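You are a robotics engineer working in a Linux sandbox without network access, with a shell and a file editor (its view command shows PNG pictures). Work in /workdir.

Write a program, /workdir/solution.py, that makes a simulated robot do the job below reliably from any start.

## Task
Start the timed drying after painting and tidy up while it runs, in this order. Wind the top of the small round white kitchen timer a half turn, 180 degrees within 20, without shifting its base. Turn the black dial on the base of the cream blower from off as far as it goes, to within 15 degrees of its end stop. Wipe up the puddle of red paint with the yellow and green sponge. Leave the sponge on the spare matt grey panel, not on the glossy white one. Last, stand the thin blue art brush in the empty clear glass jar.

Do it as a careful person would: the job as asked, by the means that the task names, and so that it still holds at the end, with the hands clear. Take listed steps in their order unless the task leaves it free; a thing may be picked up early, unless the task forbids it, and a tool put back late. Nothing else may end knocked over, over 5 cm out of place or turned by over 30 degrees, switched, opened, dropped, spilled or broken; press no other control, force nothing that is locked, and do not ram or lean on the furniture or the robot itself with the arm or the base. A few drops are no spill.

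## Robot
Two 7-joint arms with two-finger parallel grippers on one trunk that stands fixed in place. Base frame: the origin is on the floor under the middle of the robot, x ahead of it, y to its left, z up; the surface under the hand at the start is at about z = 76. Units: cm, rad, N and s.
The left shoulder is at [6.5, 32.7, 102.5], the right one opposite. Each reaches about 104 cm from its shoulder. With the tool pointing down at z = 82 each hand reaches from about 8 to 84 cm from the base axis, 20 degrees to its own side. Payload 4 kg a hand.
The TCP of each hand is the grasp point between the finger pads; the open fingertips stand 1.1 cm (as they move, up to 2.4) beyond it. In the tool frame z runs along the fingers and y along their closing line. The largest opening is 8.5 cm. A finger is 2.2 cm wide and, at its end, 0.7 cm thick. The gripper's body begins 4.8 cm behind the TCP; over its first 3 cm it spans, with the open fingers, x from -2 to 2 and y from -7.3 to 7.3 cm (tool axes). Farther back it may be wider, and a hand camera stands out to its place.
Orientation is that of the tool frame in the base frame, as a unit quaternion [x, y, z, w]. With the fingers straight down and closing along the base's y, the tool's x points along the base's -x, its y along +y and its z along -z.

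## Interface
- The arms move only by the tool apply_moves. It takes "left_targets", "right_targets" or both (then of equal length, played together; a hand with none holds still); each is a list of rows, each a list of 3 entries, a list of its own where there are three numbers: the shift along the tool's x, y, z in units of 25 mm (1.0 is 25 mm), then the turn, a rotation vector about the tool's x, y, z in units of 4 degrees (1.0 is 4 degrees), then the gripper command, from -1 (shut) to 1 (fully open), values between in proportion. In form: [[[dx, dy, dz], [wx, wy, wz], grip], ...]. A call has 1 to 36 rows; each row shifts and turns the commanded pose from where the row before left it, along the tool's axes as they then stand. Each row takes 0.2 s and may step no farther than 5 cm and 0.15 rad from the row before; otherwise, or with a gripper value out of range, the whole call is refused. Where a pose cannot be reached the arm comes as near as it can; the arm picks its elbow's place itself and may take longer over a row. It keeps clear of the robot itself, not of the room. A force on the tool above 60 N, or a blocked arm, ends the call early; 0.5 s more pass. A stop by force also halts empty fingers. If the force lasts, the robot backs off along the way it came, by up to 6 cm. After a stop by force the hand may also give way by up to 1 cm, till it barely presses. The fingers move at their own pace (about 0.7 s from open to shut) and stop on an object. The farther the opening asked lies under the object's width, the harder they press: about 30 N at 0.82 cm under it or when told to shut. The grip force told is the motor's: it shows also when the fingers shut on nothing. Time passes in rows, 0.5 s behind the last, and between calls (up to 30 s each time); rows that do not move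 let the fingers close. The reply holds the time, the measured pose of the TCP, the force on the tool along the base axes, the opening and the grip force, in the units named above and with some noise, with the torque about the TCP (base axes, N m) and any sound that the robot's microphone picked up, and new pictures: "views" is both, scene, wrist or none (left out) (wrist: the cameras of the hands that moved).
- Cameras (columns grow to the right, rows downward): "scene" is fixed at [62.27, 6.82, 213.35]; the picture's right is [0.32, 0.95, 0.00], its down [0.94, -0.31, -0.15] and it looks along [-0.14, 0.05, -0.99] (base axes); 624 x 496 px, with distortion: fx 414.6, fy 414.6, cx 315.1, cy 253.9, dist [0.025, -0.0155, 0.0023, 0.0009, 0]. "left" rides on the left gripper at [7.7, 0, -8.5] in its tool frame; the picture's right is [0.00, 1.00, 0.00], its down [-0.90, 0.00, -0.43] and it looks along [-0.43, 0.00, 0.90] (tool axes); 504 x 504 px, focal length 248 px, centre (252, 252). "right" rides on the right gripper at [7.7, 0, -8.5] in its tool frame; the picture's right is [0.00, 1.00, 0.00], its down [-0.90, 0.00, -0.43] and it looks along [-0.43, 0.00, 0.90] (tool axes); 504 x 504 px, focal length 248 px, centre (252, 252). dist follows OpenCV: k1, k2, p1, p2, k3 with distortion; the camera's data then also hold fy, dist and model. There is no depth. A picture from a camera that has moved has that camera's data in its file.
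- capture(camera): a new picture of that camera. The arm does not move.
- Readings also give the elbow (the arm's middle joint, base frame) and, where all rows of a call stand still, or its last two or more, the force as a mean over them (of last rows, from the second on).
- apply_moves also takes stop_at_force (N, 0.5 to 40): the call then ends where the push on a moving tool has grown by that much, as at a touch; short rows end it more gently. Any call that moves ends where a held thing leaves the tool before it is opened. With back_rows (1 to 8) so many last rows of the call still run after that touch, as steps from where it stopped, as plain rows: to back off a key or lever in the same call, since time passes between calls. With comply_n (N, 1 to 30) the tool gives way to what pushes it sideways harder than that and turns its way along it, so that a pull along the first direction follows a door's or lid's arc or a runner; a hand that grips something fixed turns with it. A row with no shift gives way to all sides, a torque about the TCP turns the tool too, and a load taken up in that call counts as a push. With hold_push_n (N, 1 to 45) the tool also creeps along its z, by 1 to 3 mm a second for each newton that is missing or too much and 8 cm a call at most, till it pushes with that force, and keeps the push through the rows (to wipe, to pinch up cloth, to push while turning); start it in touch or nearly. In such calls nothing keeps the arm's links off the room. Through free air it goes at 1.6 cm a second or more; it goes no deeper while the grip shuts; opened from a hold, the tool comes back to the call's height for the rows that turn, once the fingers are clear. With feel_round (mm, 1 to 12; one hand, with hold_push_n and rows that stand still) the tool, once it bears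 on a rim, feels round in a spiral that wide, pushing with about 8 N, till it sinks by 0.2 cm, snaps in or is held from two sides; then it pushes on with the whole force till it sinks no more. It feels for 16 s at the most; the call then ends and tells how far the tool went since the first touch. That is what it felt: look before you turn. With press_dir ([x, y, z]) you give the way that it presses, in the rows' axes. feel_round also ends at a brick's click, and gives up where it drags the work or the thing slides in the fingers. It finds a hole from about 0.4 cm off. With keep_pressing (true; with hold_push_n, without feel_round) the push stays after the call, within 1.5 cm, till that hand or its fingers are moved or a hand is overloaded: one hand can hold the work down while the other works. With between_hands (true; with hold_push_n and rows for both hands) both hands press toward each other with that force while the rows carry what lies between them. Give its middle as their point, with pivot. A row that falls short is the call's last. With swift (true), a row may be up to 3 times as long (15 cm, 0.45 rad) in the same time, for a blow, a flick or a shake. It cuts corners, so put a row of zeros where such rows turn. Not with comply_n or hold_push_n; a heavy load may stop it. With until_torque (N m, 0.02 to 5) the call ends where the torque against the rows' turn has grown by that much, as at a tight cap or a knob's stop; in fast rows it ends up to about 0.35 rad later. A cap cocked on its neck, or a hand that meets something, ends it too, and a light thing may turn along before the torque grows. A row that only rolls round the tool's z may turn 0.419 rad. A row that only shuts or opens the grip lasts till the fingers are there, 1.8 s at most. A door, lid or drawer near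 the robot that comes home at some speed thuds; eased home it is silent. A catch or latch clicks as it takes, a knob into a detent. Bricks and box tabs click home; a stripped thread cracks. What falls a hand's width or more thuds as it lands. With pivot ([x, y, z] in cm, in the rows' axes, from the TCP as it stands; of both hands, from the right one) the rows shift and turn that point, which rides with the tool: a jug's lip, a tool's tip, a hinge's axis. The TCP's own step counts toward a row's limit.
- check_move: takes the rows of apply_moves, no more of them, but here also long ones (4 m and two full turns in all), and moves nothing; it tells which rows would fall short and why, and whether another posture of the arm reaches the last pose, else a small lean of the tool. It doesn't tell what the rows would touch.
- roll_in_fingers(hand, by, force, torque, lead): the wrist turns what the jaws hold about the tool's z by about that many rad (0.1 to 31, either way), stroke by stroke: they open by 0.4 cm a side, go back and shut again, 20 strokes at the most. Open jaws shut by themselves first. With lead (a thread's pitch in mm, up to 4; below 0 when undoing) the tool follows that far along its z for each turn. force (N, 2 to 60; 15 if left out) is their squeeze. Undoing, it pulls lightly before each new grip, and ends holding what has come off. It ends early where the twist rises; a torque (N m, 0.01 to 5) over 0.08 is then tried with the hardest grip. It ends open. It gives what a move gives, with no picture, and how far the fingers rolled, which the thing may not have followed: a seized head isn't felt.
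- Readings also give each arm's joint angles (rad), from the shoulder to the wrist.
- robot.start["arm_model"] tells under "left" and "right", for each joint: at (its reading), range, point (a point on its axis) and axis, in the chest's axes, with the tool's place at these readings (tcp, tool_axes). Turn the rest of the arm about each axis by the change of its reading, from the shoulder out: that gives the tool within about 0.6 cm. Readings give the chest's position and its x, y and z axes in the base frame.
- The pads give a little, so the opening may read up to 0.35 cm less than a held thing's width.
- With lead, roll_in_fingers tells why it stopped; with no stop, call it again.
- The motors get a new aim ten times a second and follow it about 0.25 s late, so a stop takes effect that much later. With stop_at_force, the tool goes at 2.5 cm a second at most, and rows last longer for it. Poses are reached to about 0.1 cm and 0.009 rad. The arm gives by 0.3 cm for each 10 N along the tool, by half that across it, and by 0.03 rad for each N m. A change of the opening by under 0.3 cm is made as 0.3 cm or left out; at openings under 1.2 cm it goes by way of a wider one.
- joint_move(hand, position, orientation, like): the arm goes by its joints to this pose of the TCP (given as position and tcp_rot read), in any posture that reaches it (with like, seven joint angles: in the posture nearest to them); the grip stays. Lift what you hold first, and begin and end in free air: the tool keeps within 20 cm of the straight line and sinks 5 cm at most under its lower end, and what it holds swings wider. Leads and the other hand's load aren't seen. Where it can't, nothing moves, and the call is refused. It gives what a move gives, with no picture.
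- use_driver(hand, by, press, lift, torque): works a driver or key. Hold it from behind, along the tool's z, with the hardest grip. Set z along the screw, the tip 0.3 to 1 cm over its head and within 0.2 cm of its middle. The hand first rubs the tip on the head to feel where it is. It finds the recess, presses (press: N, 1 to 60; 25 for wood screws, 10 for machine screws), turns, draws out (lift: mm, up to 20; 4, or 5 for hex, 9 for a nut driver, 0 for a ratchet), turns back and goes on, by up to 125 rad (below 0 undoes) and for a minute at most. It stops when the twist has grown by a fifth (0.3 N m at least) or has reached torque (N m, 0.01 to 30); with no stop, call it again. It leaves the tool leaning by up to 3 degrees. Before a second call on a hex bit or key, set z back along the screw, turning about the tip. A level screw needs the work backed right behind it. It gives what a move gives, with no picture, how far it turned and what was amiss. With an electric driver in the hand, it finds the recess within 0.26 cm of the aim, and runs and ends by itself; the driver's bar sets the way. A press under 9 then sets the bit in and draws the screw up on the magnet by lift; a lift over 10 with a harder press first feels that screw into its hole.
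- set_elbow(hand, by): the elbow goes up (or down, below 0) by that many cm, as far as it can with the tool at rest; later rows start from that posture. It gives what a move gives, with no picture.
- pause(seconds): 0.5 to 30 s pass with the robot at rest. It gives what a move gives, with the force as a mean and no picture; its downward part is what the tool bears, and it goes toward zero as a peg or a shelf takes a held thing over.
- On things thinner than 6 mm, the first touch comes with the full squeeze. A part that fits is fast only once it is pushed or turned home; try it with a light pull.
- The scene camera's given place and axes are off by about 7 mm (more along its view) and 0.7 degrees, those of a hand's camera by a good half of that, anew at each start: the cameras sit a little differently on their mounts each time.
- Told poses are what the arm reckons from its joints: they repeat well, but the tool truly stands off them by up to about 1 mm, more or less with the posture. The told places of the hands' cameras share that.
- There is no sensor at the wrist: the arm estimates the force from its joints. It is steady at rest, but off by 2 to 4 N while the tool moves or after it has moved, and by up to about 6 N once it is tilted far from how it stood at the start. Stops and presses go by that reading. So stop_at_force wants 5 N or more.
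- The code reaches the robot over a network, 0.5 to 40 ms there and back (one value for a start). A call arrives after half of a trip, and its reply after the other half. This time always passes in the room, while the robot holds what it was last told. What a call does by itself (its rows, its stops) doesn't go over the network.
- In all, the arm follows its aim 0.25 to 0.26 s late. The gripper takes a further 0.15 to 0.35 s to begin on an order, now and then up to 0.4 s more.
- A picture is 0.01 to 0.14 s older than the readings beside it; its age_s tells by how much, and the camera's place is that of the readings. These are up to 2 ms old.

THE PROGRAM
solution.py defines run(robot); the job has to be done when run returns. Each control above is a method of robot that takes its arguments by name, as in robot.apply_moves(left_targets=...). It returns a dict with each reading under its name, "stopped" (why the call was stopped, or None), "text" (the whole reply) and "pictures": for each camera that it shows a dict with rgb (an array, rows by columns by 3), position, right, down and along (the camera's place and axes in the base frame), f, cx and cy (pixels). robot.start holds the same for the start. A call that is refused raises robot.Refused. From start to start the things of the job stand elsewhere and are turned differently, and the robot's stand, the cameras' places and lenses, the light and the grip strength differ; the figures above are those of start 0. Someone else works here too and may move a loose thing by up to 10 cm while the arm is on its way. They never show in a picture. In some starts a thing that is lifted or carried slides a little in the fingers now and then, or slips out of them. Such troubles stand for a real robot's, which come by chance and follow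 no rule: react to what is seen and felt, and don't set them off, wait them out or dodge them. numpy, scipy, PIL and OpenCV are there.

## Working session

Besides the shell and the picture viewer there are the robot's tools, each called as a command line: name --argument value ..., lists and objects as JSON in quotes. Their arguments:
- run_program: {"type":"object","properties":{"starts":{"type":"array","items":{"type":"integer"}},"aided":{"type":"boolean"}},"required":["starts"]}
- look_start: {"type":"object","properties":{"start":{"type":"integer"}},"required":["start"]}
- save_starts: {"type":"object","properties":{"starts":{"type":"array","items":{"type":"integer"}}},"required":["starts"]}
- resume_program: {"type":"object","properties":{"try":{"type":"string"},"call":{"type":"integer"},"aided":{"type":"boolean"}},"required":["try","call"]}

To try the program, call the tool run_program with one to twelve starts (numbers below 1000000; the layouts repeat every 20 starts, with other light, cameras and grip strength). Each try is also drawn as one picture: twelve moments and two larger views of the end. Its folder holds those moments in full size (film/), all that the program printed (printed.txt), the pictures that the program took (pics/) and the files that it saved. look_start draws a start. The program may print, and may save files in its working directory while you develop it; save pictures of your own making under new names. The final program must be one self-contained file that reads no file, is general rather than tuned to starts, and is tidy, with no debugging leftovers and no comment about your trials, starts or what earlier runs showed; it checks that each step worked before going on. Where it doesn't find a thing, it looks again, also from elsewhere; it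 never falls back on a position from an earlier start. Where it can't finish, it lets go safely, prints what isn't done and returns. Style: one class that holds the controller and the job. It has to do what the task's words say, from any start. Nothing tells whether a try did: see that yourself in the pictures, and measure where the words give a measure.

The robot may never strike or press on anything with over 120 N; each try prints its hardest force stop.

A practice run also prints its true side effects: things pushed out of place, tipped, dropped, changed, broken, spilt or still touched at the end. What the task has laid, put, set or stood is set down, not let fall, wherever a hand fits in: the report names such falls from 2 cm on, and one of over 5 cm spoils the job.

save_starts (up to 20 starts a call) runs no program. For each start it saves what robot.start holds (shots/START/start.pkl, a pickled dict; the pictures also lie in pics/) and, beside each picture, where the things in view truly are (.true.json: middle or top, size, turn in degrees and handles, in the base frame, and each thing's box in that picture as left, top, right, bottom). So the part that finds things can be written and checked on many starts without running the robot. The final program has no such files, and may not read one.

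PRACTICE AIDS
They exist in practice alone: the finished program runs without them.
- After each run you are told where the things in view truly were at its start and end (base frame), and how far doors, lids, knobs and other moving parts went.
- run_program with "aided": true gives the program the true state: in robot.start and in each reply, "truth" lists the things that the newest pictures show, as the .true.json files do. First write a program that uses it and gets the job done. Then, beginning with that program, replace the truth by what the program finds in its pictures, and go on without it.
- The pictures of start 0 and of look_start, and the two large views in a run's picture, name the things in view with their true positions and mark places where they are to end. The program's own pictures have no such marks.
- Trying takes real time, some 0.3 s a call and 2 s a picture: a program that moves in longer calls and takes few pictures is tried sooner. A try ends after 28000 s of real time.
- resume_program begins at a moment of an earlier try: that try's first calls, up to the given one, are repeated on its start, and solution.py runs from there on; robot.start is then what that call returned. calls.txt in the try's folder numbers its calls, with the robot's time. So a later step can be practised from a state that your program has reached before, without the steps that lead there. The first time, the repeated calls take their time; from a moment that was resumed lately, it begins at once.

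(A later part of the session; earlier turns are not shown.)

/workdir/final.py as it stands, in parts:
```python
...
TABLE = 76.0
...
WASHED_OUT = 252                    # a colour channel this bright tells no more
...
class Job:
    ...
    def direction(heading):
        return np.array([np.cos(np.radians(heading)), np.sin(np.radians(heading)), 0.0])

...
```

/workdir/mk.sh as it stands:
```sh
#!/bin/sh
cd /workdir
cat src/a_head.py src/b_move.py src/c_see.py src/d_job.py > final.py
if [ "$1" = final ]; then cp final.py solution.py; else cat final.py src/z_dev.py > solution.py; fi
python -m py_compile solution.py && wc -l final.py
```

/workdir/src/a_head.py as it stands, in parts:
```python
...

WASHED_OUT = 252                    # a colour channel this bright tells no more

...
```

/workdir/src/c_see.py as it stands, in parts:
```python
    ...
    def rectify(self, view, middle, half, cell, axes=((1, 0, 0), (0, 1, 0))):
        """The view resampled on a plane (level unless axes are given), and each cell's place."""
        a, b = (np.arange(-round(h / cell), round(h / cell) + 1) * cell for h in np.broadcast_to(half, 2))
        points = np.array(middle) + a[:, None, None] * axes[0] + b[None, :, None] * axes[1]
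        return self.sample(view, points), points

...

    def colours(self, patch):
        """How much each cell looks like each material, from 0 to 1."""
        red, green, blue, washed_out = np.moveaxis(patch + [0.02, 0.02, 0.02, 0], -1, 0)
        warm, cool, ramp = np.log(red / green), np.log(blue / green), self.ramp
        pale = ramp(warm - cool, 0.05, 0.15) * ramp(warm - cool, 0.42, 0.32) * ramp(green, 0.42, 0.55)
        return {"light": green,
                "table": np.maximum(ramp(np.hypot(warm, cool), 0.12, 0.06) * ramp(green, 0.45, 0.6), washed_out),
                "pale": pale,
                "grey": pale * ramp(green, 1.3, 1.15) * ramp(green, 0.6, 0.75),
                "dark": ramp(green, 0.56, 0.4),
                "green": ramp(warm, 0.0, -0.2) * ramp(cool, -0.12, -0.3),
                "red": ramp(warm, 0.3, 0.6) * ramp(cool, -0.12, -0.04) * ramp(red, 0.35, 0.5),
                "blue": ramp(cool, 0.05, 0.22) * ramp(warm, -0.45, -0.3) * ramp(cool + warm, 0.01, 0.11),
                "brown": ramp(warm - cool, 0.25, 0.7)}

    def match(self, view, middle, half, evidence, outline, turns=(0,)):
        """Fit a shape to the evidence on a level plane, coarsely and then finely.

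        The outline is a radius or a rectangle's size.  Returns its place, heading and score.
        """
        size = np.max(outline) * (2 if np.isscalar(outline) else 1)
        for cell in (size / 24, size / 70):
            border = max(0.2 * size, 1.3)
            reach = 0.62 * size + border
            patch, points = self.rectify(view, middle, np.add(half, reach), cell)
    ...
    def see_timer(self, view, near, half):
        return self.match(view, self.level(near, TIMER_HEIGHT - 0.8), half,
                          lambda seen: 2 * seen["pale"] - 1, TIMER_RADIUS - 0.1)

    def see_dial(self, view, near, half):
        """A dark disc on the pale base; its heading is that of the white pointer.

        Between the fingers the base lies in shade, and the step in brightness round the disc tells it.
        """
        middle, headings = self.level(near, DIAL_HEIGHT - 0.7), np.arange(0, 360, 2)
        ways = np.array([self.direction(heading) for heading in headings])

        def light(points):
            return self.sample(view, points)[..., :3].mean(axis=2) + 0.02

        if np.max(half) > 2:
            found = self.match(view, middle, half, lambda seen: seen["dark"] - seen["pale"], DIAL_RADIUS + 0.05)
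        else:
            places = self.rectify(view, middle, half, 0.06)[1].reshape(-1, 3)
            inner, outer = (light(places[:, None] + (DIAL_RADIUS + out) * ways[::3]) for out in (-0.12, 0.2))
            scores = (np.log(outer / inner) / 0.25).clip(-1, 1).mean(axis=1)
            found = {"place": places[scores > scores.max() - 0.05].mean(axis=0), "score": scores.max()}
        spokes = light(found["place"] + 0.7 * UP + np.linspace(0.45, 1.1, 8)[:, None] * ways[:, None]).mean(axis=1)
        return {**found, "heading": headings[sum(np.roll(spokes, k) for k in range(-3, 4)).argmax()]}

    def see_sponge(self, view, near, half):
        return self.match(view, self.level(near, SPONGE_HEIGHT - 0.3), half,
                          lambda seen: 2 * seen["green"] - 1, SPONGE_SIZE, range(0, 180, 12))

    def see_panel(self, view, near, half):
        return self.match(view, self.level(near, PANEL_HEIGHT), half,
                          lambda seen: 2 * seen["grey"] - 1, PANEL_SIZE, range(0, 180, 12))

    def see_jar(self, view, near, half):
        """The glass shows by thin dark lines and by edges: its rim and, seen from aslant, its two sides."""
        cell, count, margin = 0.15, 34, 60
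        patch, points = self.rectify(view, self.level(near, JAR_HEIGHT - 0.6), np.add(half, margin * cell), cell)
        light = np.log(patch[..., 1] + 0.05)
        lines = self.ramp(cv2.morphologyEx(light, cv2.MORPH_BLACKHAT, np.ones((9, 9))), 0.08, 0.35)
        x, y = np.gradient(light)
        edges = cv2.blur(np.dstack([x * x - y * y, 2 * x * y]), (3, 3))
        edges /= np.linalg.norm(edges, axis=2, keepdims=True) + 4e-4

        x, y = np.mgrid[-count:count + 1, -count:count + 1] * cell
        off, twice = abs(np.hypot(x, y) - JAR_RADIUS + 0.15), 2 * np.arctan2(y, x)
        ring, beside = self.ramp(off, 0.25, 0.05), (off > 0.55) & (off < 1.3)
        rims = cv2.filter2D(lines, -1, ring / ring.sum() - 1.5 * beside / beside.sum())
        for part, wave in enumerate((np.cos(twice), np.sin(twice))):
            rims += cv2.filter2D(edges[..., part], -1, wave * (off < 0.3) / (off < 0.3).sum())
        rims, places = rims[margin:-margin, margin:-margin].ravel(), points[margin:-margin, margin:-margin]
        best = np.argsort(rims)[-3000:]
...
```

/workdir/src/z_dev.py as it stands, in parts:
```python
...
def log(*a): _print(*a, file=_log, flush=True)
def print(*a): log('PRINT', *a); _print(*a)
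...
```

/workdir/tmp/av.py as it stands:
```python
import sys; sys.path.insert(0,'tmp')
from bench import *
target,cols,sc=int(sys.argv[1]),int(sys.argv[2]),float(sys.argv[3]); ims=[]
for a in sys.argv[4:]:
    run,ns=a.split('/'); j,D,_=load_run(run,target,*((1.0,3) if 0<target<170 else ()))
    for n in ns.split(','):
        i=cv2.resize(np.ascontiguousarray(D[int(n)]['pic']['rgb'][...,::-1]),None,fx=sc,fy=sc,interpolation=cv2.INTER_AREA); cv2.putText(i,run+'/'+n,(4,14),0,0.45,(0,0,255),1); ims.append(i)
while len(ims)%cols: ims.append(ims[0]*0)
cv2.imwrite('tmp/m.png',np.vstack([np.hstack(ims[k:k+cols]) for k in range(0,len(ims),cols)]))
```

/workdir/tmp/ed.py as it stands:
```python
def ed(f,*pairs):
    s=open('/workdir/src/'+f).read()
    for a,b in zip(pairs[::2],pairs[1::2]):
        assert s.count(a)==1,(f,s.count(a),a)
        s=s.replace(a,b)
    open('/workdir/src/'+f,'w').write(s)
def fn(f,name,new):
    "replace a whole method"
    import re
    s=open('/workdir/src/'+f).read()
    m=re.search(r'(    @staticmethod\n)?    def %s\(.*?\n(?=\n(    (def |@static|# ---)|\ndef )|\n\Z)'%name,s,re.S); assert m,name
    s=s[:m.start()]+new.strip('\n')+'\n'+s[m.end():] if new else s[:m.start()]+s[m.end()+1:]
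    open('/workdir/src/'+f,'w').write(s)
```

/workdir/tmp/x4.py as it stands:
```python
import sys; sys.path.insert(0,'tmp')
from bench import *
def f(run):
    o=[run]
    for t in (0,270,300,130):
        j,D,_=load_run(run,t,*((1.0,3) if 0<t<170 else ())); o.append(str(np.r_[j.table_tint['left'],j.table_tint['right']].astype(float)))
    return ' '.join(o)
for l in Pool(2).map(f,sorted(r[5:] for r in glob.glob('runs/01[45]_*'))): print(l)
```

```bash
cd /workdir; cat > tmp/e.py <<'E'
from ed import *
fn('c_see.py','table_samples','''
    def table_samples(self, view):
        """The colours on the table's plane that aren't dark, their tints, and which are washed out."""
        patch, _ = self.rectify(view, [58, 0, TABLE], (36, 60), 0.5)
        usable = cv2.erode(patch[..., 1], np.ones((3, 3))) > 60
        colours, peaks = cv2.blur(patch, (3, 3))[usable], cv2.dilate(patch.max(axis=2), np.ones((3, 3)))[usable]
        return colours, np.log(colours[:, [0, 2]] / colours[:, [1]]), peaks > WASHED_OUT
''')
fn('c_see.py','learn_tint','''
    def learn_tint(self, hand, views):
        """The table's tint in this camera: the bluest of those that are common on its plane."""
        colours, tints, washed_out = map(np.concatenate, zip(*map(self.table_samples, views)))
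        counts, edges, _ = np.histogram2d(*tints.T, bins=50, range=[[-0.5, 0.5]] * 2,
                                          weights=colours[:, 1] ** 3 * ~washed_out)
        counts = cv2.blur(counts, (3, 3))
        common = edges[np.argwhere(counts > 0.08 * counts.max())] + 0.01
        tint = common[np.diff(common).argmax()]
        for _ in range(5):
            tint = np.median(tints[(np.linalg.norm(tints - tint, axis=1) < 0.05) & ~washed_out], axis=0)
        self.table_tint[hand] = tint
''')
fn('c_see.py','balance','''
    def balance(self, view):
        """The view with its colours divided by the table's; a fourth channel marks what is washed out."""
        rgb, tint = view["rgb"], self.table_tint[view["hand"]]
        colours, tints, washed_out = self.table_samples(view)
        reds = colours[(np.linalg.norm(tints - tint, axis=1) < 0.06) | washed_out, 0]
        red = np.median(reds) if len(reds) > 50 else np.percentile(rgb[..., 0], 70)
        table = red * np.exp([0, -tint[0], tint[1] - tint[0]])
        return {**view, "rgb": np.float32(np.dstack([rgb / table, rgb[..., 1] > WASHED_OUT]))}
''')
E
(cd tmp; python e.py); ./mk.sh; python tmp/x4.py;  python tmp/bench.py 270 timer,panel '015_*' '014_*'
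```

```text
1135 final.py
014_start13 [-0.14  0.06 -0.18  0.09] [-0.15  0.06 -0.19  0.09] [-0.15  0.06 -0.21  0.1 ] [-0.14  0.06 -0.18  0.08]
014_start14 [-0.12 -0.   -0.12  0.  ] [-0.13 -0.01 -0.13 -0.  ] [-0.13 -0.01 -0.13 -0.  ] [-0.12 -0.01 -0.12  0.  ]
014_start17 [-0.1   0.01 -0.13  0.02] [-0.11  0.   -0.13  0.02] [-0.11 -0.   -0.14  0.02] [-0.1   0.01 -0.13  0.02]
014_start20 [-0.14  0.03 -0.17  0.03] [-0.14  0.02 -0.18  0.03] [-0.14  0.02 -0.18  0.03] [-0.14  0.03 -0.17  0.03]
014_start21 [-0.   -0.04 -0.08  0.01] [-0.01 -0.04 -0.09  0.01] [-0.01 -0.04 -0.09  0.01] [-0.   -0.04 -0.08  0.01]
014_start22 [-0.12  0.   -0.11 -0.01] [-0.12  0.   -0.11 -0.01] [-0.12 -0.   -0.11 -0.01] [-0.12  0.   -0.11 -0.01]
014_start4 [-0.15  0.03 -0.14  0.04] [-0.17  0.04 -0.15  0.04] [-0.18  0.04 -0.16  0.04] [-0.15  0.03 -0.14  0.04]
014_start7 [-0.13  0.02  0.02 -0.07] [-0.13  0.01  0.02 -0.08] [-0.13  0.01 -0.43  0.25] [-0.13  0.02  0.02 -0.07]
015_start23 [-0.12 -0.01 -0.1  -0.04] [-0.13 -0.02 -0.1  -0.05] [-0.13 -0.02 -0.11 -0.05] [-0.12 -0.01 -0.1  -0.04]
015_start24 [-0.12  0.02 -0.12 -0.02] [-0.12  0.01 -0.13 -0.02] [-0.12  0.   -0.13 -0.02] [-0.12  0.02 -0.12 -0.02]
015_start25 [-0.06 -0.04 -0.17  0.01] [-0.06 -0.05 -0.17  0.01] [-0.07 -0.06 -0.17  0.01] [-0.06 -0.04 -0.16  0.01]
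015_start26 [-0.17  0.05 -0.17  0.06] [-0.19  0.06 -0.19  0.07] [-0.19  0.06 -0.2   0.08] [-0.17  0.05 -0.17  0.06]
015_start27 [-0.13  0.04 -0.19  0.1 ] [-0.15  0.05 -0.21  0.11] [-0.15  0.05 -0.22  0.12] [-0.13  0.04 -0.19  0.1 ]
015_start28 [-0.14  0.02 -0.08 -0.01] [-0.14  0.01 -0.08 -0.01] [-0.14  0.01 -0.09 -0.01] [-0.14  0.02 -0.08 -0.01]
015_start29 [-0.18  0.05 -0.09 -0.01] [-0.18  0.05 -0.09 -0.02] [-0.18  0.04 -0.09 -0.02] [-0.18  0.05 -0.09 -0.01]
015_start30 [-0.16  0.03 -0.13  0.01] [-0.17  0.02 -0.13  0.  ] [-0.17  0.02 -0.14  0.01] [-0.16  0.03 -0.13  0.01]
015_start31 [-0.17  0.07 -0.14  0.05] [-0.19  0.08 -0.15  0.05] [-0.19  0.08 -0.16  0.06] [-0.16  0.07 -0.14  0.05]
015_start32 [-0.14  0.04 -0.13  0.04] [-0.15  0.04 -0.14  0.04] [-0.15  0.04 -0.16  0.05] [-0.14  0.04 -0.13  0.04]
015_start33 [-0.16  0.04 -0.11  0.01] [-0.18  0.04 -0.12  0.01] [-0.18  0.04 -0.13  0.01] [-0.16  0.04 -0.11  0.01]
015_start34 [-0.13 -0.01 -0.12 -0.01] [-0.13 -0.01 -0.13 -0.01] [-0.14 -0.02 -0.13 -0.02] [-0.13 -0.01 -0.12 -0.01]
timer  4/13      0.80 F0.63 v3 [ 47. -43.] | 11:0.93 12:0.95 13:0.96 14:0.91
timer  4/14      0.74 F0.44 v1 [ 55. -49.] | 11:0.71 12:0.83 13:0.93 14:0.75
timer  4/17     !0.40 F0.52 v9 [83. -8.] | 18:0.49 19:0.58 20:0.78 21:0.60
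timer  4/20      0.84 F0.54 v6 [19. 74.] | 11:0.94 12:0.95 13:0.78 14:0.94
timer  4/21     !0.00 F0.58 v8 [ 72. -15.] | 11:0.06(e1.0) 12:0.32(e0.5) 13:0.79 14:0.40(e0.7)
timer  4/22      0.84 F0.50 v3 [ 35. -24.] | 11:0.48 12:0.55 13:0.87 14:0.51
timer  4/4       0.89 F0.56 v10 [39.  6.] | 11:0.88 12:0.76 13:0.66 14:0.85
timer  4/7       0.83 F0.65 v10 [40. 12.] | 11:0.89 12:0.80 13:0.78 14:0.90
timer  5/23      0.72 F0.55 v1 [ 39. -48.] | 11:0.11(e0.5) 12:0.66 13:0.90 14:0.35(e0.5)
timer  5/24     !0.67 F0.55 v9 [ 84. -17.] | 11:0.45 12:0.46 13:0.59 14:0.44
timer  5/25      0.84 F0.45 v5 [44. -7.] | 34:0.08(e2.5) 40:0.22(e2.0) 41:0.62 47:0.26(e1.8) 53:0.12(e2.3) 59:0.12(e1.5) 60:0.63 66:0.25(e1.7) 67:0.63 73:0.39 79:0.36 85:0.09(e2.1) 86:0.61 92:0.12(e2.2) 98:0.12(e2.1) 99:0.62 105:0.06(e2.7) 106:0.62
timer  5/26     !0.70 F0.53 v4 [ 68. -29.] | 11:0.85 12:0.74 13:0.73 14:0.89
timer  5/27     !0.66 F0.69 v10 [40. 12.] | 11:0.66 12:0.78 13:0.64 14:0.83
timer  5/28      0.91 F0.49 v3 [ 71. -26.] | 11:0.88 12:0.71 13:0.71 14:0.68
timer  5/29      0.83 F0.76 v10 [41. 12.] | 11:0.48 12:0.35 13:0.88 14:0.32
timer  5/30      0.94 F0.60 v3 [ 76. -26.] | 11:0.92 12:0.90 13:0.86 14:0.91
timer  5/31     !0.62 F0.76 v10 [40. 12.] | 11:0.62 12:0.60 13:0.81 14:0.84
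timer  5/32      0.87 F0.46 v5 [ 27. -46.] | 11:0.93 12:0.94 13:0.94 14:0.93
timer  5/33      0.77 F0.48 v7 [ 39. -20.] | 11:0.93 12:0.95 13:0.96 14:0.93
timer  5/34     !0.62 F0.59 v9 [ 83. -13.] | 11:0.56 12:0.94 13:0.94 14:0.60
panel  4/13     !0.00 F0.66 v2 [29.  4.] | 29:0.35(e5.4) 31:0.54(e11.3)
panel  4/14      0.79 F0.51 v3 [ 74. -41.] | 29:0.53 31:0.49
panel  4/17     !0.57 F0.54 v3 [ 74. -36.] | 36:0.35 38:0.51(e16.1)
panel  4/20      0.75 F0.52 v3 [ 74. -41.] | 29:0.49 31:0.47(e0.4)
panel  4/21     !0.45 F0.53 v4 [ 75. -54.] | 29:0.45 31:0.49
panel  4/22      0.74 F0.53 v1 [ 72. -61.] | 29:0.44 31:0.39
panel  4/4      !0.56 F0.61 v2 [28.  8.] | 29:0.43 31:0.42(e11.0)
panel  4/7      !0.64 F0.54 v1 [ 68. -54.] | 29:0.13(e13.0) 31:0.28(e1.7)
panel  5/23      0.75 F0.53 v1 [ 36. -27.] | 29:0.36(e2.2) 31:0.42(e0.7)
panel  5/24      0.85 F0.49 v1 [ 76. -64.] | 29:0.44 31:0.41(e0.5)
panel  5/25      0.74 F0.62 v3 [ 39. -27.] | 
panel  5/26     !0.64 F0.63 v3 [39. -9.] | 29:0.32(e6.9) 31:0.40(e10.9)
panel  5/27     !0.61 F0.62 v3 [ 39. -16.] | 29:0.42(e18.0) 31:0.46(e10.0)
panel  5/28      0.83 F0.65 v10 [57. 30.] | 29:0.35(e2.4) 31:0.46(e0.7)
panel  5/29     !0.69 F0.57 v8 [60. 43.] | 29:0.44 31:0.40(e0.9)
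panel  5/30      0.85 F0.50 v2 [33.  3.] | 29:0.51 31:0.50
panel  5/31     !0.63 F0.61 v3 [ 39. -22.] | 29:0.33(e0.7) 31:0.41(e9.4)
panel  5/32     !0.70 F0.55 v3 [ 74. -42.] | 29:0.39 31:0.41(e8.7)
panel  5/33      0.78 F0.50 v3 [ 74. -42.] | 29:0.45 31:0.43(e11.4)
panel  5/34     !0.69 F0.49 v3 [ 73. -41.] | 29:0.50 31:0.46
```

```bash
cd /workdir; cat > tmp/e.py <<'E'
from ed import *
ed('c_see.py','bins=50, range=[[-0.5, 0.5]] * 2','bins=34, range=[[-0.34, 0.34]] * 2',
'''a fourth channel marks what is washed out."""''','''a fourth channel counts the washed-out ones."""''',
'rgb[..., 1] > WASHED_OUT]))}','(rgb > WASHED_OUT).sum(axis=2)]))}',
'''        x, y = np.gradient(light)
        edges = cv2.blur(np.dstack([x * x - y * y, 2 * x * y]), (3, 3))
        edges /= np.linalg.norm(edges, axis=2, keepdims=True) + 4e-4
''','''        edges = self.edges(light)
''',
'''lambda seen: 2 * seen["pale"] - 1, TIMER''','''"pale", TIMER''',
'''lambda seen: seen["dark"] - seen["pale"], DIAL''','''"dial", DIAL''',
'''lambda seen: 2 * seen["green"] - 1, SPONGE''','''"green", SPONGE''',
'''lambda seen: 2 * seen["grey"] - 1, PANEL''','''"grey", PANEL''',
)
fn('c_see.py','colours','''
    def colours(self, patch):
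        """How much each cell looks like each material, from 0 to 1."""
        red, green, blue, washed_out = np.moveaxis(patch + np.float32([0.02, 0.02, 0.02, 0]), -1, 0)
        warm, cool, ramp = np.log(red / green), np.log(blue / green), self.ramp
        pale = ramp(warm - cool, 0.05, 0.15) * ramp(warm - cool, 0.42, 0.32) * ramp(green, 0.42, 0.55)
        dark, blank = ramp(green, 0.56, 0.4), ramp(washed_out, 2, 3)
        return {"blank": blank,
                "table": (ramp(np.hypot(warm, cool), 0.12, 0.06) * ramp(green, 0.45, 0.6) + washed_out).clip(0, 1),
                "pale": pale,
                "grey": pale * ramp(green, 1.3, 1.15) * ramp(green, 0.6, 0.75),
                "dial": (1 + dark - np.maximum(pale, blank)) / 2,
                "green": ramp(warm, 0.0, -0.2) * ramp(cool, -0.12, -0.3),
                "red": ramp(warm, 0.3, 0.6) * ramp(cool, -0.12, -0.04) * ramp(red, 0.35, 0.5),
                "blue": ramp(cool, 0.05, 0.22) * ramp(warm, -0.45, -0.3) * ramp(cool + warm, 0.01, 0.11),
                "brown": ramp(warm - cool, 0.25, 0.7)}

    @staticmethod
    def edges(light):
        """Each cell's edge as the cosine and sine of twice its direction, fading where there is none."""
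        x, y = np.gradient(light)
        edges = cv2.blur(np.dstack([x * x - y * y, 2 * x * y]), (3, 3))
        return edges / (np.linalg.norm(edges, axis=2, keepdims=True) + 4e-4)
''')
fn('c_see.py','match','''
    def match(self, view, middle, half, material, outline, turns=(0,)):
        """Fit a shape to a material and to the edges on a level plane, coarsely and then finely.

        The outline is a radius or a rectangle's size.  Returns its place, heading and score.
        """
        size = np.max(outline) * (2 if np.isscalar(outline) else 1)
        for cell in (size / 24, size / 70):
            border = max(0.2 * size, 1.3)
            reach = 0.62 * size + border
            patch, points = self.rectify(view, middle, np.add(half, reach), cell)
            seen, in_view, found = self.colours(patch), patch[..., 1] > 0, []
            doubt = seen["blank"] * (material in ("pale", "grey"))
            fields = np.dstack([np.maximum(seen[material], doubt) * in_view, (1 - seen[material] * (1 - doubt)) * in_view,
                                self.edges(np.log(patch[..., 0] + 0.05))])
            count = int(reach / cell)
            a, b = np.mgrid[-count:count + 1, -count:count + 1] * cell
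            for turn in turns:
                if np.isscalar(outline):
                    beyond = np.hypot(a, b) - outline
                else:
                    x, y, _ = self.direction(turn)
                    beyond = np.maximum(abs(a * x + b * y) - outline[0] / 2, abs(b * x - a * y) - outline[1] / 2)
                inside, rim = self.ramp(beyond, cell, -cell), self.ramp(abs(beyond), 1.5 * cell, 0)
                around = self.ramp(beyond, border + cell, border - cell) - inside
                shapes = np.dstack([inside / inside.sum(), around / around.sum(),
                                    self.edges(beyond / cell) * (rim / rim.sum())[..., None]])
                parts = [cv2.filter2D(fields[..., k], -1, shapes[..., k])[count:-count, count:-count] for k in range(4)]
                region, edge = parts[0] + parts[1] - 1, parts[2] + parts[3]
                scores = W * edge + (1 - W) * region
                found.append((scores.max(), turn, scores))
            score, heading, scores = max(found, key=lambda entry: entry[0])
            places = points[count:-count, count:-count]
            middle = places[np.unravel_index(scores.argmax(), scores.shape)]
            half = 2.5 * cell
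            turns = heading + np.arange(-7.5, 8, 1.5) if len(turns) > 1 else turns
        weights = np.maximum(scores - score + 0.02, 0)
        return {"place": np.tensordot(weights, places, 2) / weights.sum(), "heading": heading, "score": score}
''')
ed('a_head.py','WASHED_OUT = 252 ','import os; W=float(os.environ.get("W",0.5))\nWASHED_OUT = 250 ')
E
(cd tmp; python e.py); ./mk.sh; python tmp/bench.py 270 timer,panel '015_*' '014_*'
```

```text
1148 final.py
timer  4/13      0.74 F0.55 v2 [ 39. -23.] | 11:0.92 12:0.94 13:0.88 14:0.91
timer  4/14      0.73 F0.56 v1 [ 30. -31.] | 11:0.92 12:0.89 13:0.76 14:0.93
timer  4/17      0.84 F0.60 v5 [27. -1.] | 18:0.76 19:0.78 20:0.70 21:0.80
timer  4/20     !0.72 F0.58 v2 [ 25. -43.] | 11:0.93 12:0.90 13:0.71 14:0.91
timer  4/21     !0.64 F0.65 v7 [39. 40.] | 11:0.52(e0.4) 12:0.44(e0.6) 13:0.56 14:0.44
timer  4/22      0.81 F0.56 v1 [ 24. -10.] | 11:0.93 12:0.88 13:0.76 14:0.93
timer  4/4       0.87 F0.58 v1 [ 39. -30.] | 11:0.85 12:0.76 13:0.66 14:0.82
timer  4/7       0.81 F0.59 v3 [ 37. -14.] | 11:0.82 12:0.70 13:0.65 14:0.84
timer  5/23      0.73 F0.56 v1 [ 24. -13.] | 11:0.90 12:0.82 13:0.77 14:0.86
timer  5/24      0.82 F0.57 v1 [ 32. -29.] | 11:0.85 12:0.77 13:0.68 14:0.85
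timer  5/25      0.74 F0.59 v6 [63. 59.] | 34:0.62 40:0.48 41:0.42(e0.9) 47:0.47 53:0.49 59:0.49 60:0.41(e0.9) 66:0.45 67:0.42(e0.9) 73:0.52 79:0.50 85:0.60 86:0.42(e1.0) 92:0.50 98:0.52 99:0.43(e0.8) 105:0.63 106:0.41(e0.8)
timer  5/26     !0.67 F0.58 v5 [ 42. -31.] | 11:0.82 12:0.65 13:0.65 14:0.83
timer  5/27     !0.68 F0.59 v3 [ 35. -27.] | 11:0.68 12:0.72 13:0.57 14:0.79
timer  5/28      0.88 F0.60 v3 [ 37. -19.] | 11:0.84 12:0.66 13:0.66 14:0.68
timer  5/29      0.76 F0.56 v5 [ 28. -14.] | 11:0.91 12:0.84 13:0.76 14:0.91
timer  5/30      0.93 F0.54 v6 [59. 34.] | 11:0.86 12:0.79 13:0.73 14:0.85
timer  5/31      0.75 F0.62 v3 [ 37. -25.] | 11:0.65 12:0.62(e0.4) 13:0.69 14:0.81
timer  5/32      0.78 F0.57 v2 [ 42. -30.] | 11:0.92 12:0.90 13:0.79 14:0.93
timer  5/33      0.73 F0.57 v2 [ 39. -23.] | 11:0.93 12:0.95 13:0.89 14:0.93
timer  5/34      0.74 F0.58 v5 [ 42. -40.] | 11:0.91 12:0.91 13:0.73 14:0.92
panel  4/13     !0.58 F0.60 v1 [ 35. -29.] | 29:0.34(e2.3) 31:0.33
panel  4/14     !0.70 F0.61 v8 [65. 36.] | 29:0.20(e1.5) 31:0.55
panel  4/17     !0.68 F0.58 v9 [65. 29.] | 36:0.23(e2.7) 38:0.48(e0.5)
panel  4/20     !0.70 F0.60 v9 [66. 30.] | 29:0.30(e0.5) 31:0.56
panel  4/21      0.73 F0.64 v10 [39. 50.] | 29:0.23(e1.9) 31:0.54
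panel  4/22      0.73 F0.63 v8 [72. 36.] | 29:0.27(e1.2) 31:0.53
panel  4/4      !0.64 F0.60 v8 [64. 31.] | 29:0.34(e1.2) 31:0.46
panel  4/7      !0.00 F0.63 v8 [65. 41.] | 29:0.22(e12.2) 31:0.36(e0.6)
panel  5/23     !0.63 F0.62 v8 [65. 37.] | 29:0.32(e1.4) 31:0.51(e0.5)
panel  5/24      0.74 F0.63 v9 [61. 17.] | 29:0.31(e1.7) 31:0.55
panel  5/25     !0.71 F0.61 v10 [35. 60.] | 
panel  5/26     !0.63 F0.63 v8 [64. 36.] | 29:0.22(e8.6) 31:0.33
panel  5/27     !0.00 F0.61 v2 [ 29. -35.] | 29:0.30(e11.2) 31:0.42(e10.0)
panel  5/28     !0.71 F0.66 v2 [ 34. -36.] | 29:0.26(e3.0) 31:0.52
panel  5/29     !0.70 F0.68 v8 [73. 41.] | 29:0.36(e1.9) 31:0.51(e8.7)
panel  5/30      0.76 F0.62 v2 [ 33. -28.] | 29:0.33(e1.5) 31:0.55
panel  5/31     !0.69 F0.59 v6 [54. 41.] | 29:0.38(e0.9) 31:0.47
panel  5/32     !0.63 F0.64 v8 [72. 36.] | 29:0.26(e1.5) 31:0.48
panel  5/33     !0.70 F0.62 v8 [65. 36.] | 29:0.30(e2.4) 31:0.54
panel  5/34     !0.70 F0.62 v9 [62. 27.] | 29:0.34 31:0.55
```

```bash
cd /workdir; cat > tmp/e.py <<'E'
from ed import *
ed('c_see.py','''scores = W * edge + (1 - W) * region''','''scores = edge.clip(0.02) ** W * region.clip(0) ** (1 - W)''',
'''self.edges(np.log(patch[..., 0] + 0.05))])''','''self.edges(np.log(patch[..., 0] + 0.05)) * cv2.erode(np.uint8(in_view), np.ones((7, 7)))[..., None]])''')
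E
(cd tmp; python e.py); ./mk.sh; cat > tmp/bsum.py <<'E'
import sys,re,numpy as np,collections
R=collections.defaultdict(lambda:collections.defaultdict(list))
for l in sys.stdin:
    m=re.match(r'(\w+) +(\S+) +!?(\S+) F(\S+) (.*)\|(.*)',l)
    if not m: print(l,end=''); continue
    r=R[m[1]]; r['true'].append((float(m[3]),m[2])); r['false'].append((-float(m[4]),m[2]+m[5].strip().replace(' ','')))
    for n,s,e in re.findall(r'(\d+):([\d.]+|None)(?:\(e([\d.]+)\))?',m[6]):
        if m[2]=='5/25' and int(n)>45: continue
        r['close'].append((0 if s=='None' else float(s),m[2]+':'+n))
        if e: r['err'].append((-float(e),m[2]+':'+n))
for k,r in R.items():
    for q,v in r.items():
        v.sort(); print(k,q,'n=%d med %.2f'%(len(v),abs(v[len(v)//2][0])),' '.join('%.2f(%s)'%(abs(a),b) for a,b in v[:7]))
E
for w in 0.5 0.33; do for t in 0 270; do echo W=$w T=$t; W=$w python tmp/bench.py $t timer,panel '015_*' '014_*' | python tmp/bsum.py; done; done
```

```text
1148 final.py
W=0.5 T=0
timer true n=20 med 0.84 0.72(5/25) 0.76(4/13) 0.76(4/14) 0.77(4/20) 0.78(5/32) 0.78(5/34) 0.79(5/33)
timer false n=20 med 0.42 0.51(5/27v10[40.12.]) 0.50(4/7v10[40.12.]) 0.49(4/21v10[40.12.]) 0.48(5/25v5[41.-37.]) 0.47(4/17v4[72.-32.]) 0.47(5/31v1[39.-44.]) 0.46(5/29v10[40.12.])
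timer close n=79 med 0.85 0.40(5/25:41) 0.67(5/27:13) 0.68(4/21:13) 0.68(4/7:13) 0.68(5/28:14) 0.69(4/20:13) 0.69(5/24:13)
timer err n=1 med 1.00 1.00(5/25:41)
panel true n=20 med 0.75 0.70(4/17) 0.71(5/25) 0.73(4/14) 0.73(4/20) 0.73(4/22) 0.73(5/24) 0.74(5/29)
panel false n=20 med 0.51 0.60(4/7v8[73.41.]) 0.60(5/28v6[57.31.]) 0.55(5/30v9[70.29.]) 0.54(4/14v8[73.36.]) 0.53(5/32v3[73.-43.]) 0.52(4/22v10[57.34.]) 0.52(4/4v9[60.28.])
panel close n=38 med 0.51 0.22(4/13:29) 0.22(5/33:29) 0.23(5/29:29) 0.24(4/17:36) 0.24(5/30:29) 0.25(4/20:29) 0.25(5/26:29)
panel err n=12 med 0.80 5.20(5/29:29) 4.20(4/13:29) 2.50(5/33:29) 1.50(5/30:29) 1.30(4/20:29) 1.30(5/31:29) 0.80(4/22:29)
W=0.5 T=270
timer true n=20 med 0.74 0.59(4/21) 0.66(5/26) 0.68(5/27) 0.71(4/20) 0.72(4/14) 0.72(5/25) 0.73(5/23)
timer false n=20 med 0.48 0.60(4/21v7[39.40.]) 0.57(4/7v2[28.6.]) 0.56(5/31v3[37.-25.]) 0.54(4/17v4[72.-32.]) 0.54(5/25v6[63.59.]) 0.54(5/27v4[72.-31.]) 0.50(5/28v2[41.-31.])
timer close n=79 med 0.82 0.40(5/25:41) 0.44(4/21:12) 0.44(4/21:14) 0.47(5/25:40) 0.51(4/21:13) 0.52(4/21:11) 0.55(5/27:13)
timer err n=4 med 0.40 1.00(5/25:41) 0.60(4/21:12) 0.40(4/21:11) 0.40(5/31:12)
panel true n=20 med 0.69 0.00(4/7) 0.47(5/27) 0.57(4/13) 0.62(5/23) 0.62(5/32) 0.63(5/26) 0.64(4/4)
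panel false n=20 med 0.53 0.61(5/28v2[34.-36.]) 0.61(5/32v8[72.36.]) 0.60(4/21v3[40.-20.]) 0.58(5/27v6[62.41.]) 0.58(5/29v3[38.-14.]) 0.56(5/31v9[63.24.]) 0.56(5/33v8[65.36.])
panel close n=38 med 0.34 0.18(5/29:29) 0.18(5/32:29) 0.19(4/13:29) 0.20(4/7:29) 0.20(5/26:29) 0.20(5/28:29) 0.21(5/33:29)
panel err n=22 med 4.50 17.30(5/27:29) 15.40(4/17:36) 15.20(4/13:31) 13.70(5/26:31) 12.30(5/27:31) 12.10(4/7:29) 8.80(5/28:29)
W=0.33 T=0
timer true n=20 med 0.85 0.78(4/13) 0.78(4/14) 0.78(5/25) 0.79(4/20) 0.80(5/33) 0.80(5/34) 0.81(5/32)
timer false n=20 med 0.45 0.60(5/25v5[41.-37.]) 0.56(5/27v10[40.12.]) 0.55(4/21v10[41.12.]) 0.55(4/7v10[40.12.]) 0.51(5/31v1[39.-43.]) 0.50(5/29v10[40.12.]) 0.49(5/28v6[49.34.])
timer close n=79 med 0.86 0.45(5/25:41) 0.68(5/28:14) 0.70(5/24:13) 0.70(5/28:13) 0.71(5/27:13) 0.72(4/21:13) 0.72(4/4:13)
timer err n=1 med 0.90 0.90(5/25:41)
panel true n=20 med 0.78 0.72(5/25) 0.75(4/17) 0.76(4/20) 0.77(4/14) 0.77(4/22) 0.77(5/24) 0.77(5/29)
panel false n=20 med 0.52 0.64(4/7v8[73.41.]) 0.64(5/30v9[65.26.]) 0.63(5/28v6[57.31.]) 0.59(5/25v3[62.18.]) 0.58(4/14v8[73.36.]) 0.57(5/24v9[61.28.]) 0.55(4/4v9[60.28.])
panel close n=38 med 0.50 0.22(4/13:29) 0.22(4/17:36) 0.24(4/20:29) 0.24(4/21:29) 0.24(5/33:29) 0.25(5/26:29) 0.25(5/30:29)
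panel err n=12 med 1.10 4.00(4/13:29) 2.70(5/33:29) 2.20(5/29:29) 1.80(4/4:29) 1.50(5/30:29) 1.30(4/20:29) 1.10(5/31:29)
W=0.33 T=270
timer true n=20 med 0.78 0.68(4/21) 0.68(5/27) 0.70(5/26) 0.70(5/31) 0.75(4/20) 0.75(5/33) 0.76(4/13)
timer false n=20 med 0.60 0.69(4/21v7[39.40.]) 0.65(5/31v3[37.-25.]) 0.62(4/17v5[27.-1.]) 0.62(5/25v6[63.59.]) 0.62(5/28v2[41.-31.]) 0.61(5/27v3[35.-27.]) 0.60(4/4v2[42.-29.])
timer close n=79 med 0.83 0.41(4/21:14) 0.44(4/21:12) 0.44(5/25:40) 0.45(5/25:41) 0.54(4/21:11) 0.59(4/21:13) 0.60(5/27:13)
timer err n=4 med 0.50 0.90(5/25:41) 0.50(4/21:12) 0.50(4/21:14) 0.40(5/31:12)
panel true n=20 med 0.73 0.00(4/7) 0.00(5/27) 0.54(4/13) 0.63(5/26) 0.65(4/4) 0.65(5/32) 0.66(5/23)
panel false n=20 med 0.65 0.72(5/29v8[73.41.]) 0.70(5/28v2[34.-36.]) 0.68(5/32v8[72.36.]) 0.66(4/21v10[39.50.]) 0.66(4/22v8[72.36.]) 0.66(5/26v8[64.36.]) 0.66(5/30v2[33.-28.])
panel close n=38 med 0.32 0.17(5/26:29) 0.18(4/20:29) 0.19(5/32:29) 0.20(4/7:29) 0.20(5/28:29) 0.22(4/13:29) 0.23(5/33:29)
panel err n=23 med 5.80 17.20(5/27:29) 16.70(4/17:36) 15.30(4/13:31) 13.70(5/26:31) 10.30(4/7:29) 10.00(5/27:31) 8.70(5/29:31)
```

```bash
cd /workdir; python tmp/av.py 0 4 0.75 015_start29/29 014_start13/29 015_start33/29 015_start25/41; cp tmp/m.png tmp/m1.png; python tmp/av.py 270 4 0.75 014_start21/8,11,12 014_start7/5 015_start27/5,1 014_start13/5,31; python -c "
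import cv2,numpy as np; cv2.imwrite('tmp/m.png',np.vstack([cv2.imread('tmp/m1.png'),cv2.imread('tmp/m.png')]))"
```

```text
(no output)
```

View /workdir/tmp/m.png

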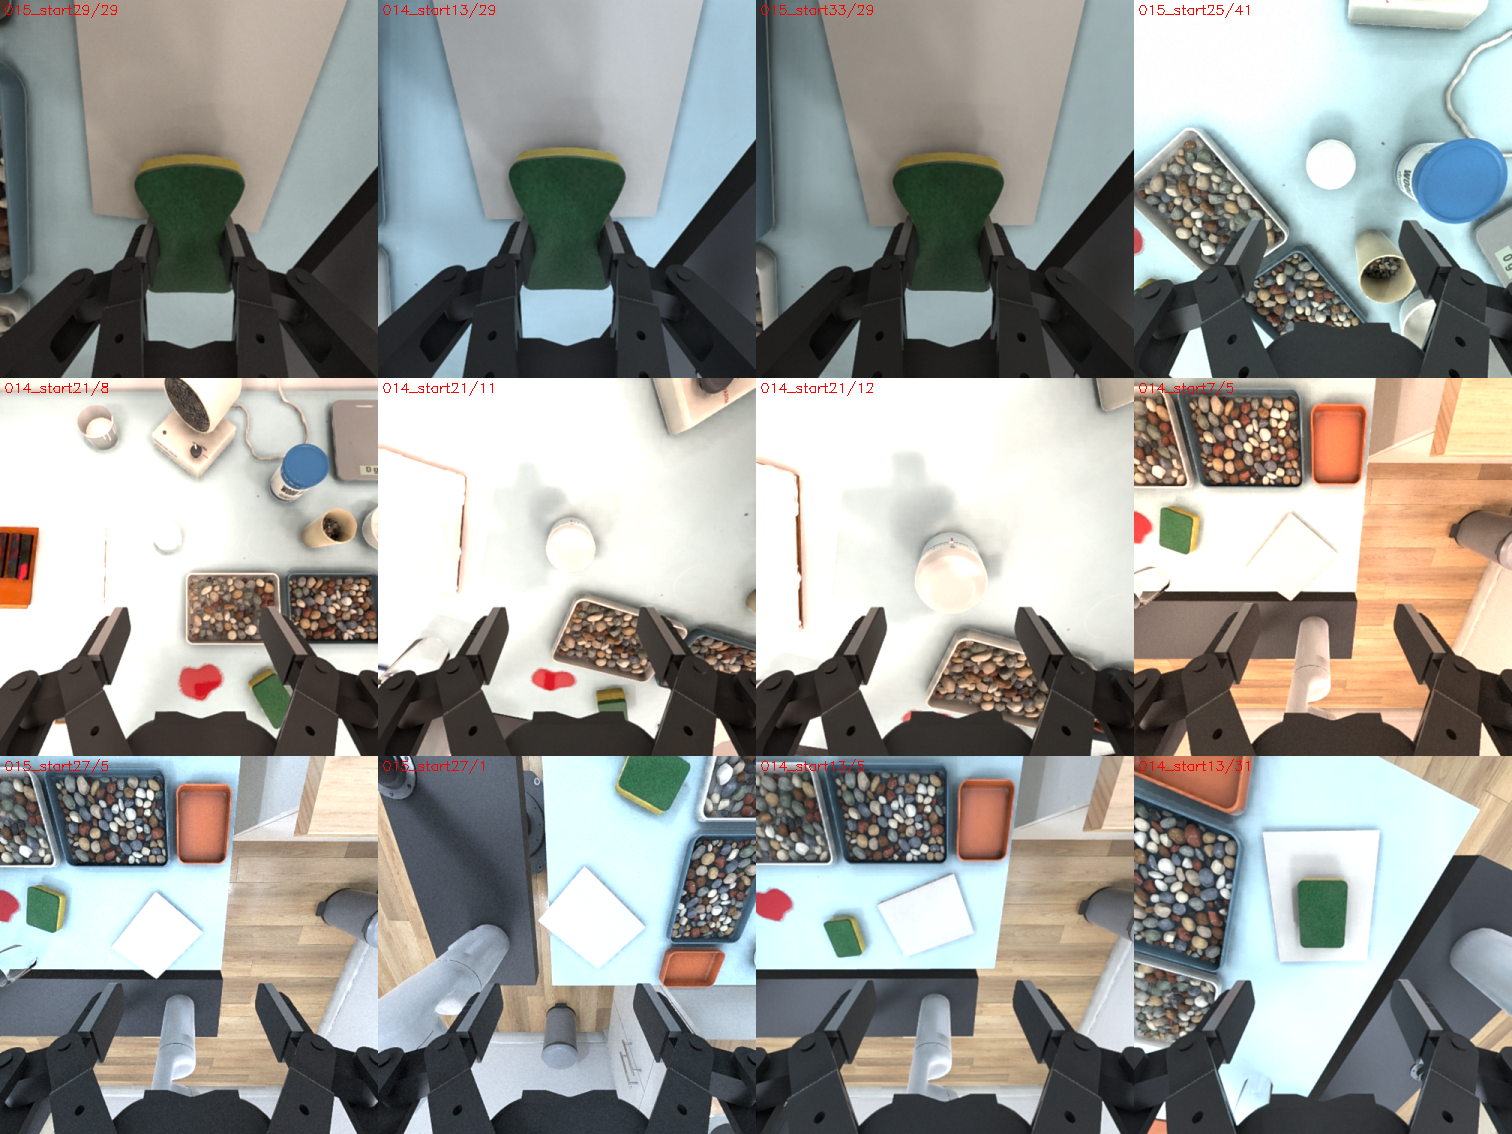

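```bash
cd /workdir; cat > tmp/e.py <<'E'
from ed import *
ed('c_see.py','ramp(washed_out, 2, 3)','ramp(washed_out, 0, 1)')
E
(cd tmp; python e.py); ./mk.sh; for w in 0.5 0.4; do for t in 0 270; do echo W=$w T=$t; W=$w python tmp/bench.py $t timer,panel '015_*' '014_*' | sed -E '/^panel/s/\| [0-9]+:[^ ]+/|/' | python tmp/bsum.py; done; done; tmp/L 015_start25 'STEP wind' | grep -E 'v(34|40|41) '
```

```text
1148 final.py
W=0.5 T=0
timer true n=20 med 0.84 0.75(5/25) 0.76(4/13) 0.76(4/14) 0.77(4/20) 0.78(5/32) 0.78(5/34) 0.79(5/33)
timer false n=20 med 0.43 0.51(5/27v10[40.12.]) 0.50(4/7v10[40.12.]) 0.50(5/25v5[41.-37.]) 0.49(4/21v10[40.12.]) 0.49(5/28v6[49.34.]) 0.47(4/17v4[72.-32.]) 0.47(5/29v10[40.12.])
timer close n=79 med 0.85 0.40(5/25:41) 0.67(5/27:13) 0.68(4/21:13) 0.68(4/7:13) 0.68(5/28:14) 0.69(4/20:13) 0.69(5/24:13)
timer err n=1 med 1.00 1.00(5/25:41)
panel true n=20 med 0.75 0.70(4/17) 0.73(4/14) 0.73(4/20) 0.73(4/22) 0.73(5/24) 0.73(5/25) 0.74(5/29)
panel false n=20 med 0.52 0.66(4/7v8[73.41.]) 0.65(5/28v6[57.31.]) 0.64(4/14v8[73.36.]) 0.64(4/21v6[57.41.]) 0.61(5/25v3[77.-43.]) 0.59(4/20v8[73.35.]) 0.59(5/30v9[70.29.])
panel close n=19 med 0.55 0.51(4/17:38) 0.54(4/22:31) 0.54(5/31:31) 0.55(4/14:31) 0.55(4/21:31) 0.55(5/24:31) 0.55(5/26:31)
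panel err n=1 med 0.50 0.50(4/17:38)
W=0.5 T=270
timer true n=20 med 0.77 0.61(4/21) 0.73(4/20) 0.74(5/26) 0.74(5/27) 0.75(4/14) 0.75(5/25) 0.76(4/13)
timer false n=20 med 0.56 0.71(4/20v6[38.43.]) 0.67(5/27v2[28.7.]) 0.65(4/4v10[36.11.]) 0.64(4/7v2[28.6.]) 0.62(4/21v7[39.40.]) 0.61(4/17v7[32.42.]) 0.60(5/28v6[46.15.])
timer close n=79 med 0.83 0.40(5/25:41) 0.56(4/21:13) 0.63(5/27:13) 0.64(4/7:13) 0.65(4/21:12) 0.67(4/21:11) 0.68(5/25:34)
timer err n=2 med 0.60 1.00(5/25:41) 0.60(4/21:12)
panel true n=20 med 0.75 0.63(4/7) 0.67(5/29) 0.69(4/17) 0.70(5/34) 0.71(5/23) 0.71(5/32) 0.73(4/21)
panel false n=20 med 0.60 0.65(4/21v3[40.-20.]) 0.64(5/26v3[73.-42.]) 0.64(5/27v3[77.-37.]) 0.63(4/13v3[77.-42.]) 0.63(5/32v8[72.36.]) 0.62(5/28v2[34.-36.]) 0.62(5/29v6[44.67.])
panel close n=19 med 0.59 0.54(5/29:31) 0.56(4/7:31) 0.56(5/28:31) 0.57(4/17:38) 0.57(4/22:31) 0.57(5/23:31) 0.58(4/21:31)
panel err n=6 med 0.60 10.90(5/30:31) 0.70(5/33:31) 0.60(4/17:38) 0.60(5/29:31) 0.50(4/7:31) 0.50(5/23:31)
W=0.4 T=0
timer true n=20 med 0.84 0.77(4/13) 0.77(4/14) 0.78(4/20) 0.79(5/25) 0.79(5/32) 0.79(5/34) 0.80(5/33)
timer false n=20 med 0.43 0.57(5/25v5[41.-37.]) 0.54(5/27v10[40.12.]) 0.53(4/21v10[41.12.]) 0.53(4/7v10[40.12.]) 0.53(5/28v6[49.34.]) 0.49(5/29v10[40.12.]) 0.49(5/31v1[39.-43.])
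timer close n=79 med 0.86 0.43(5/25:41) 0.68(5/28:14) 0.69(5/27:13) 0.70(4/21:13) 0.70(5/24:13) 0.70(5/28:13) 0.71(4/7:13)
timer err n=1 med 1.00 1.00(5/25:41)
panel true n=20 med 0.77 0.73(4/17) 0.75(4/14) 0.75(4/20) 0.76(4/22) 0.76(5/24) 0.76(5/25) 0.76(5/29)
panel false n=20 med 0.52 0.71(4/7v8[73.41.]) 0.69(4/14v8[73.36.]) 0.69(4/21v6[57.41.]) 0.68(5/28v6[57.31.]) 0.66(5/25v2[38.-26.]) 0.63(4/20v8[73.35.]) 0.63(5/30v9[76.26.])
panel close n=19 med 0.55 0.50(4/17:38) 0.53(5/31:31) 0.54(4/14:31) 0.54(4/21:31) 0.54(4/22:31) 0.54(5/26:31) 0.54(5/28:31)
panel err n=1 med 0.50 0.50(4/17:38)
W=0.4 T=270
timer true n=20 med 0.80 0.67(4/21) 0.75(5/27) 0.76(4/20) 0.78(4/13) 0.78(4/14) 0.78(5/26) 0.79(5/23)
timer false n=20 med 0.61 0.76(4/20v6[38.43.]) 0.70(5/27v2[28.7.]) 0.69(4/4v10[37.11.]) 0.68(4/21v7[39.40.]) 0.67(4/7v2[28.7.]) 0.66(4/17v7[31.42.]) 0.65(5/28v6[46.15.])
timer close n=79 med 0.85 0.43(5/25:41) 0.61(4/21:13) 0.65(5/27:13) 0.69(4/7:13) 0.70(4/21:12) 0.70(5/26:13) 0.71(5/24:13)
timer err n=3 med 0.60 1.00(5/25:41) 0.60(4/21:12) 0.40(4/21:13)
panel true n=20 med 0.78 0.69(4/7) 0.72(5/29) 0.73(4/17) 0.75(5/32) 0.75(5/34) 0.76(5/23) 0.76(5/25)
panel false n=20 med 0.65 0.69(4/21v3[40.-20.]) 0.69(5/32v8[72.36.]) 0.68(5/26v3[40.-9.]) 0.68(5/27v3[40.-17.]) 0.68(5/28v2[34.-36.]) 0.67(5/29v6[44.67.]) 0.67(5/31v9[63.24.])
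panel close n=19 med 0.58 0.57(4/17:38) 0.57(4/7:31) 0.57(5/28:31) 0.58(4/14:31) 0.58(4/21:31) 0.58(4/22:31) 0.58(4/4:31)
panel err n=6 med 0.60 10.80(5/30:31) 9.80(5/29:31) 0.60(4/17:38) 0.60(5/33:31) 0.50(4/7:31) 0.40(5/23:31)
 LOOK v34 left  
 SPOT timer v34 [75.34 -7.31] s=0.74 h=0 err [-0.36 0.09]
 LOOK v40 left  
 SPOT timer v40 [75.35 -7.32] s=0.77 h=0 err [-0.35 0.08]
 LOOK v41 right  {'base': 154.0}
 SPOT timer v41 [ 73.32 -20.7 ] s=0.60 h=0 err [ -2.38 -13.3 ]
```

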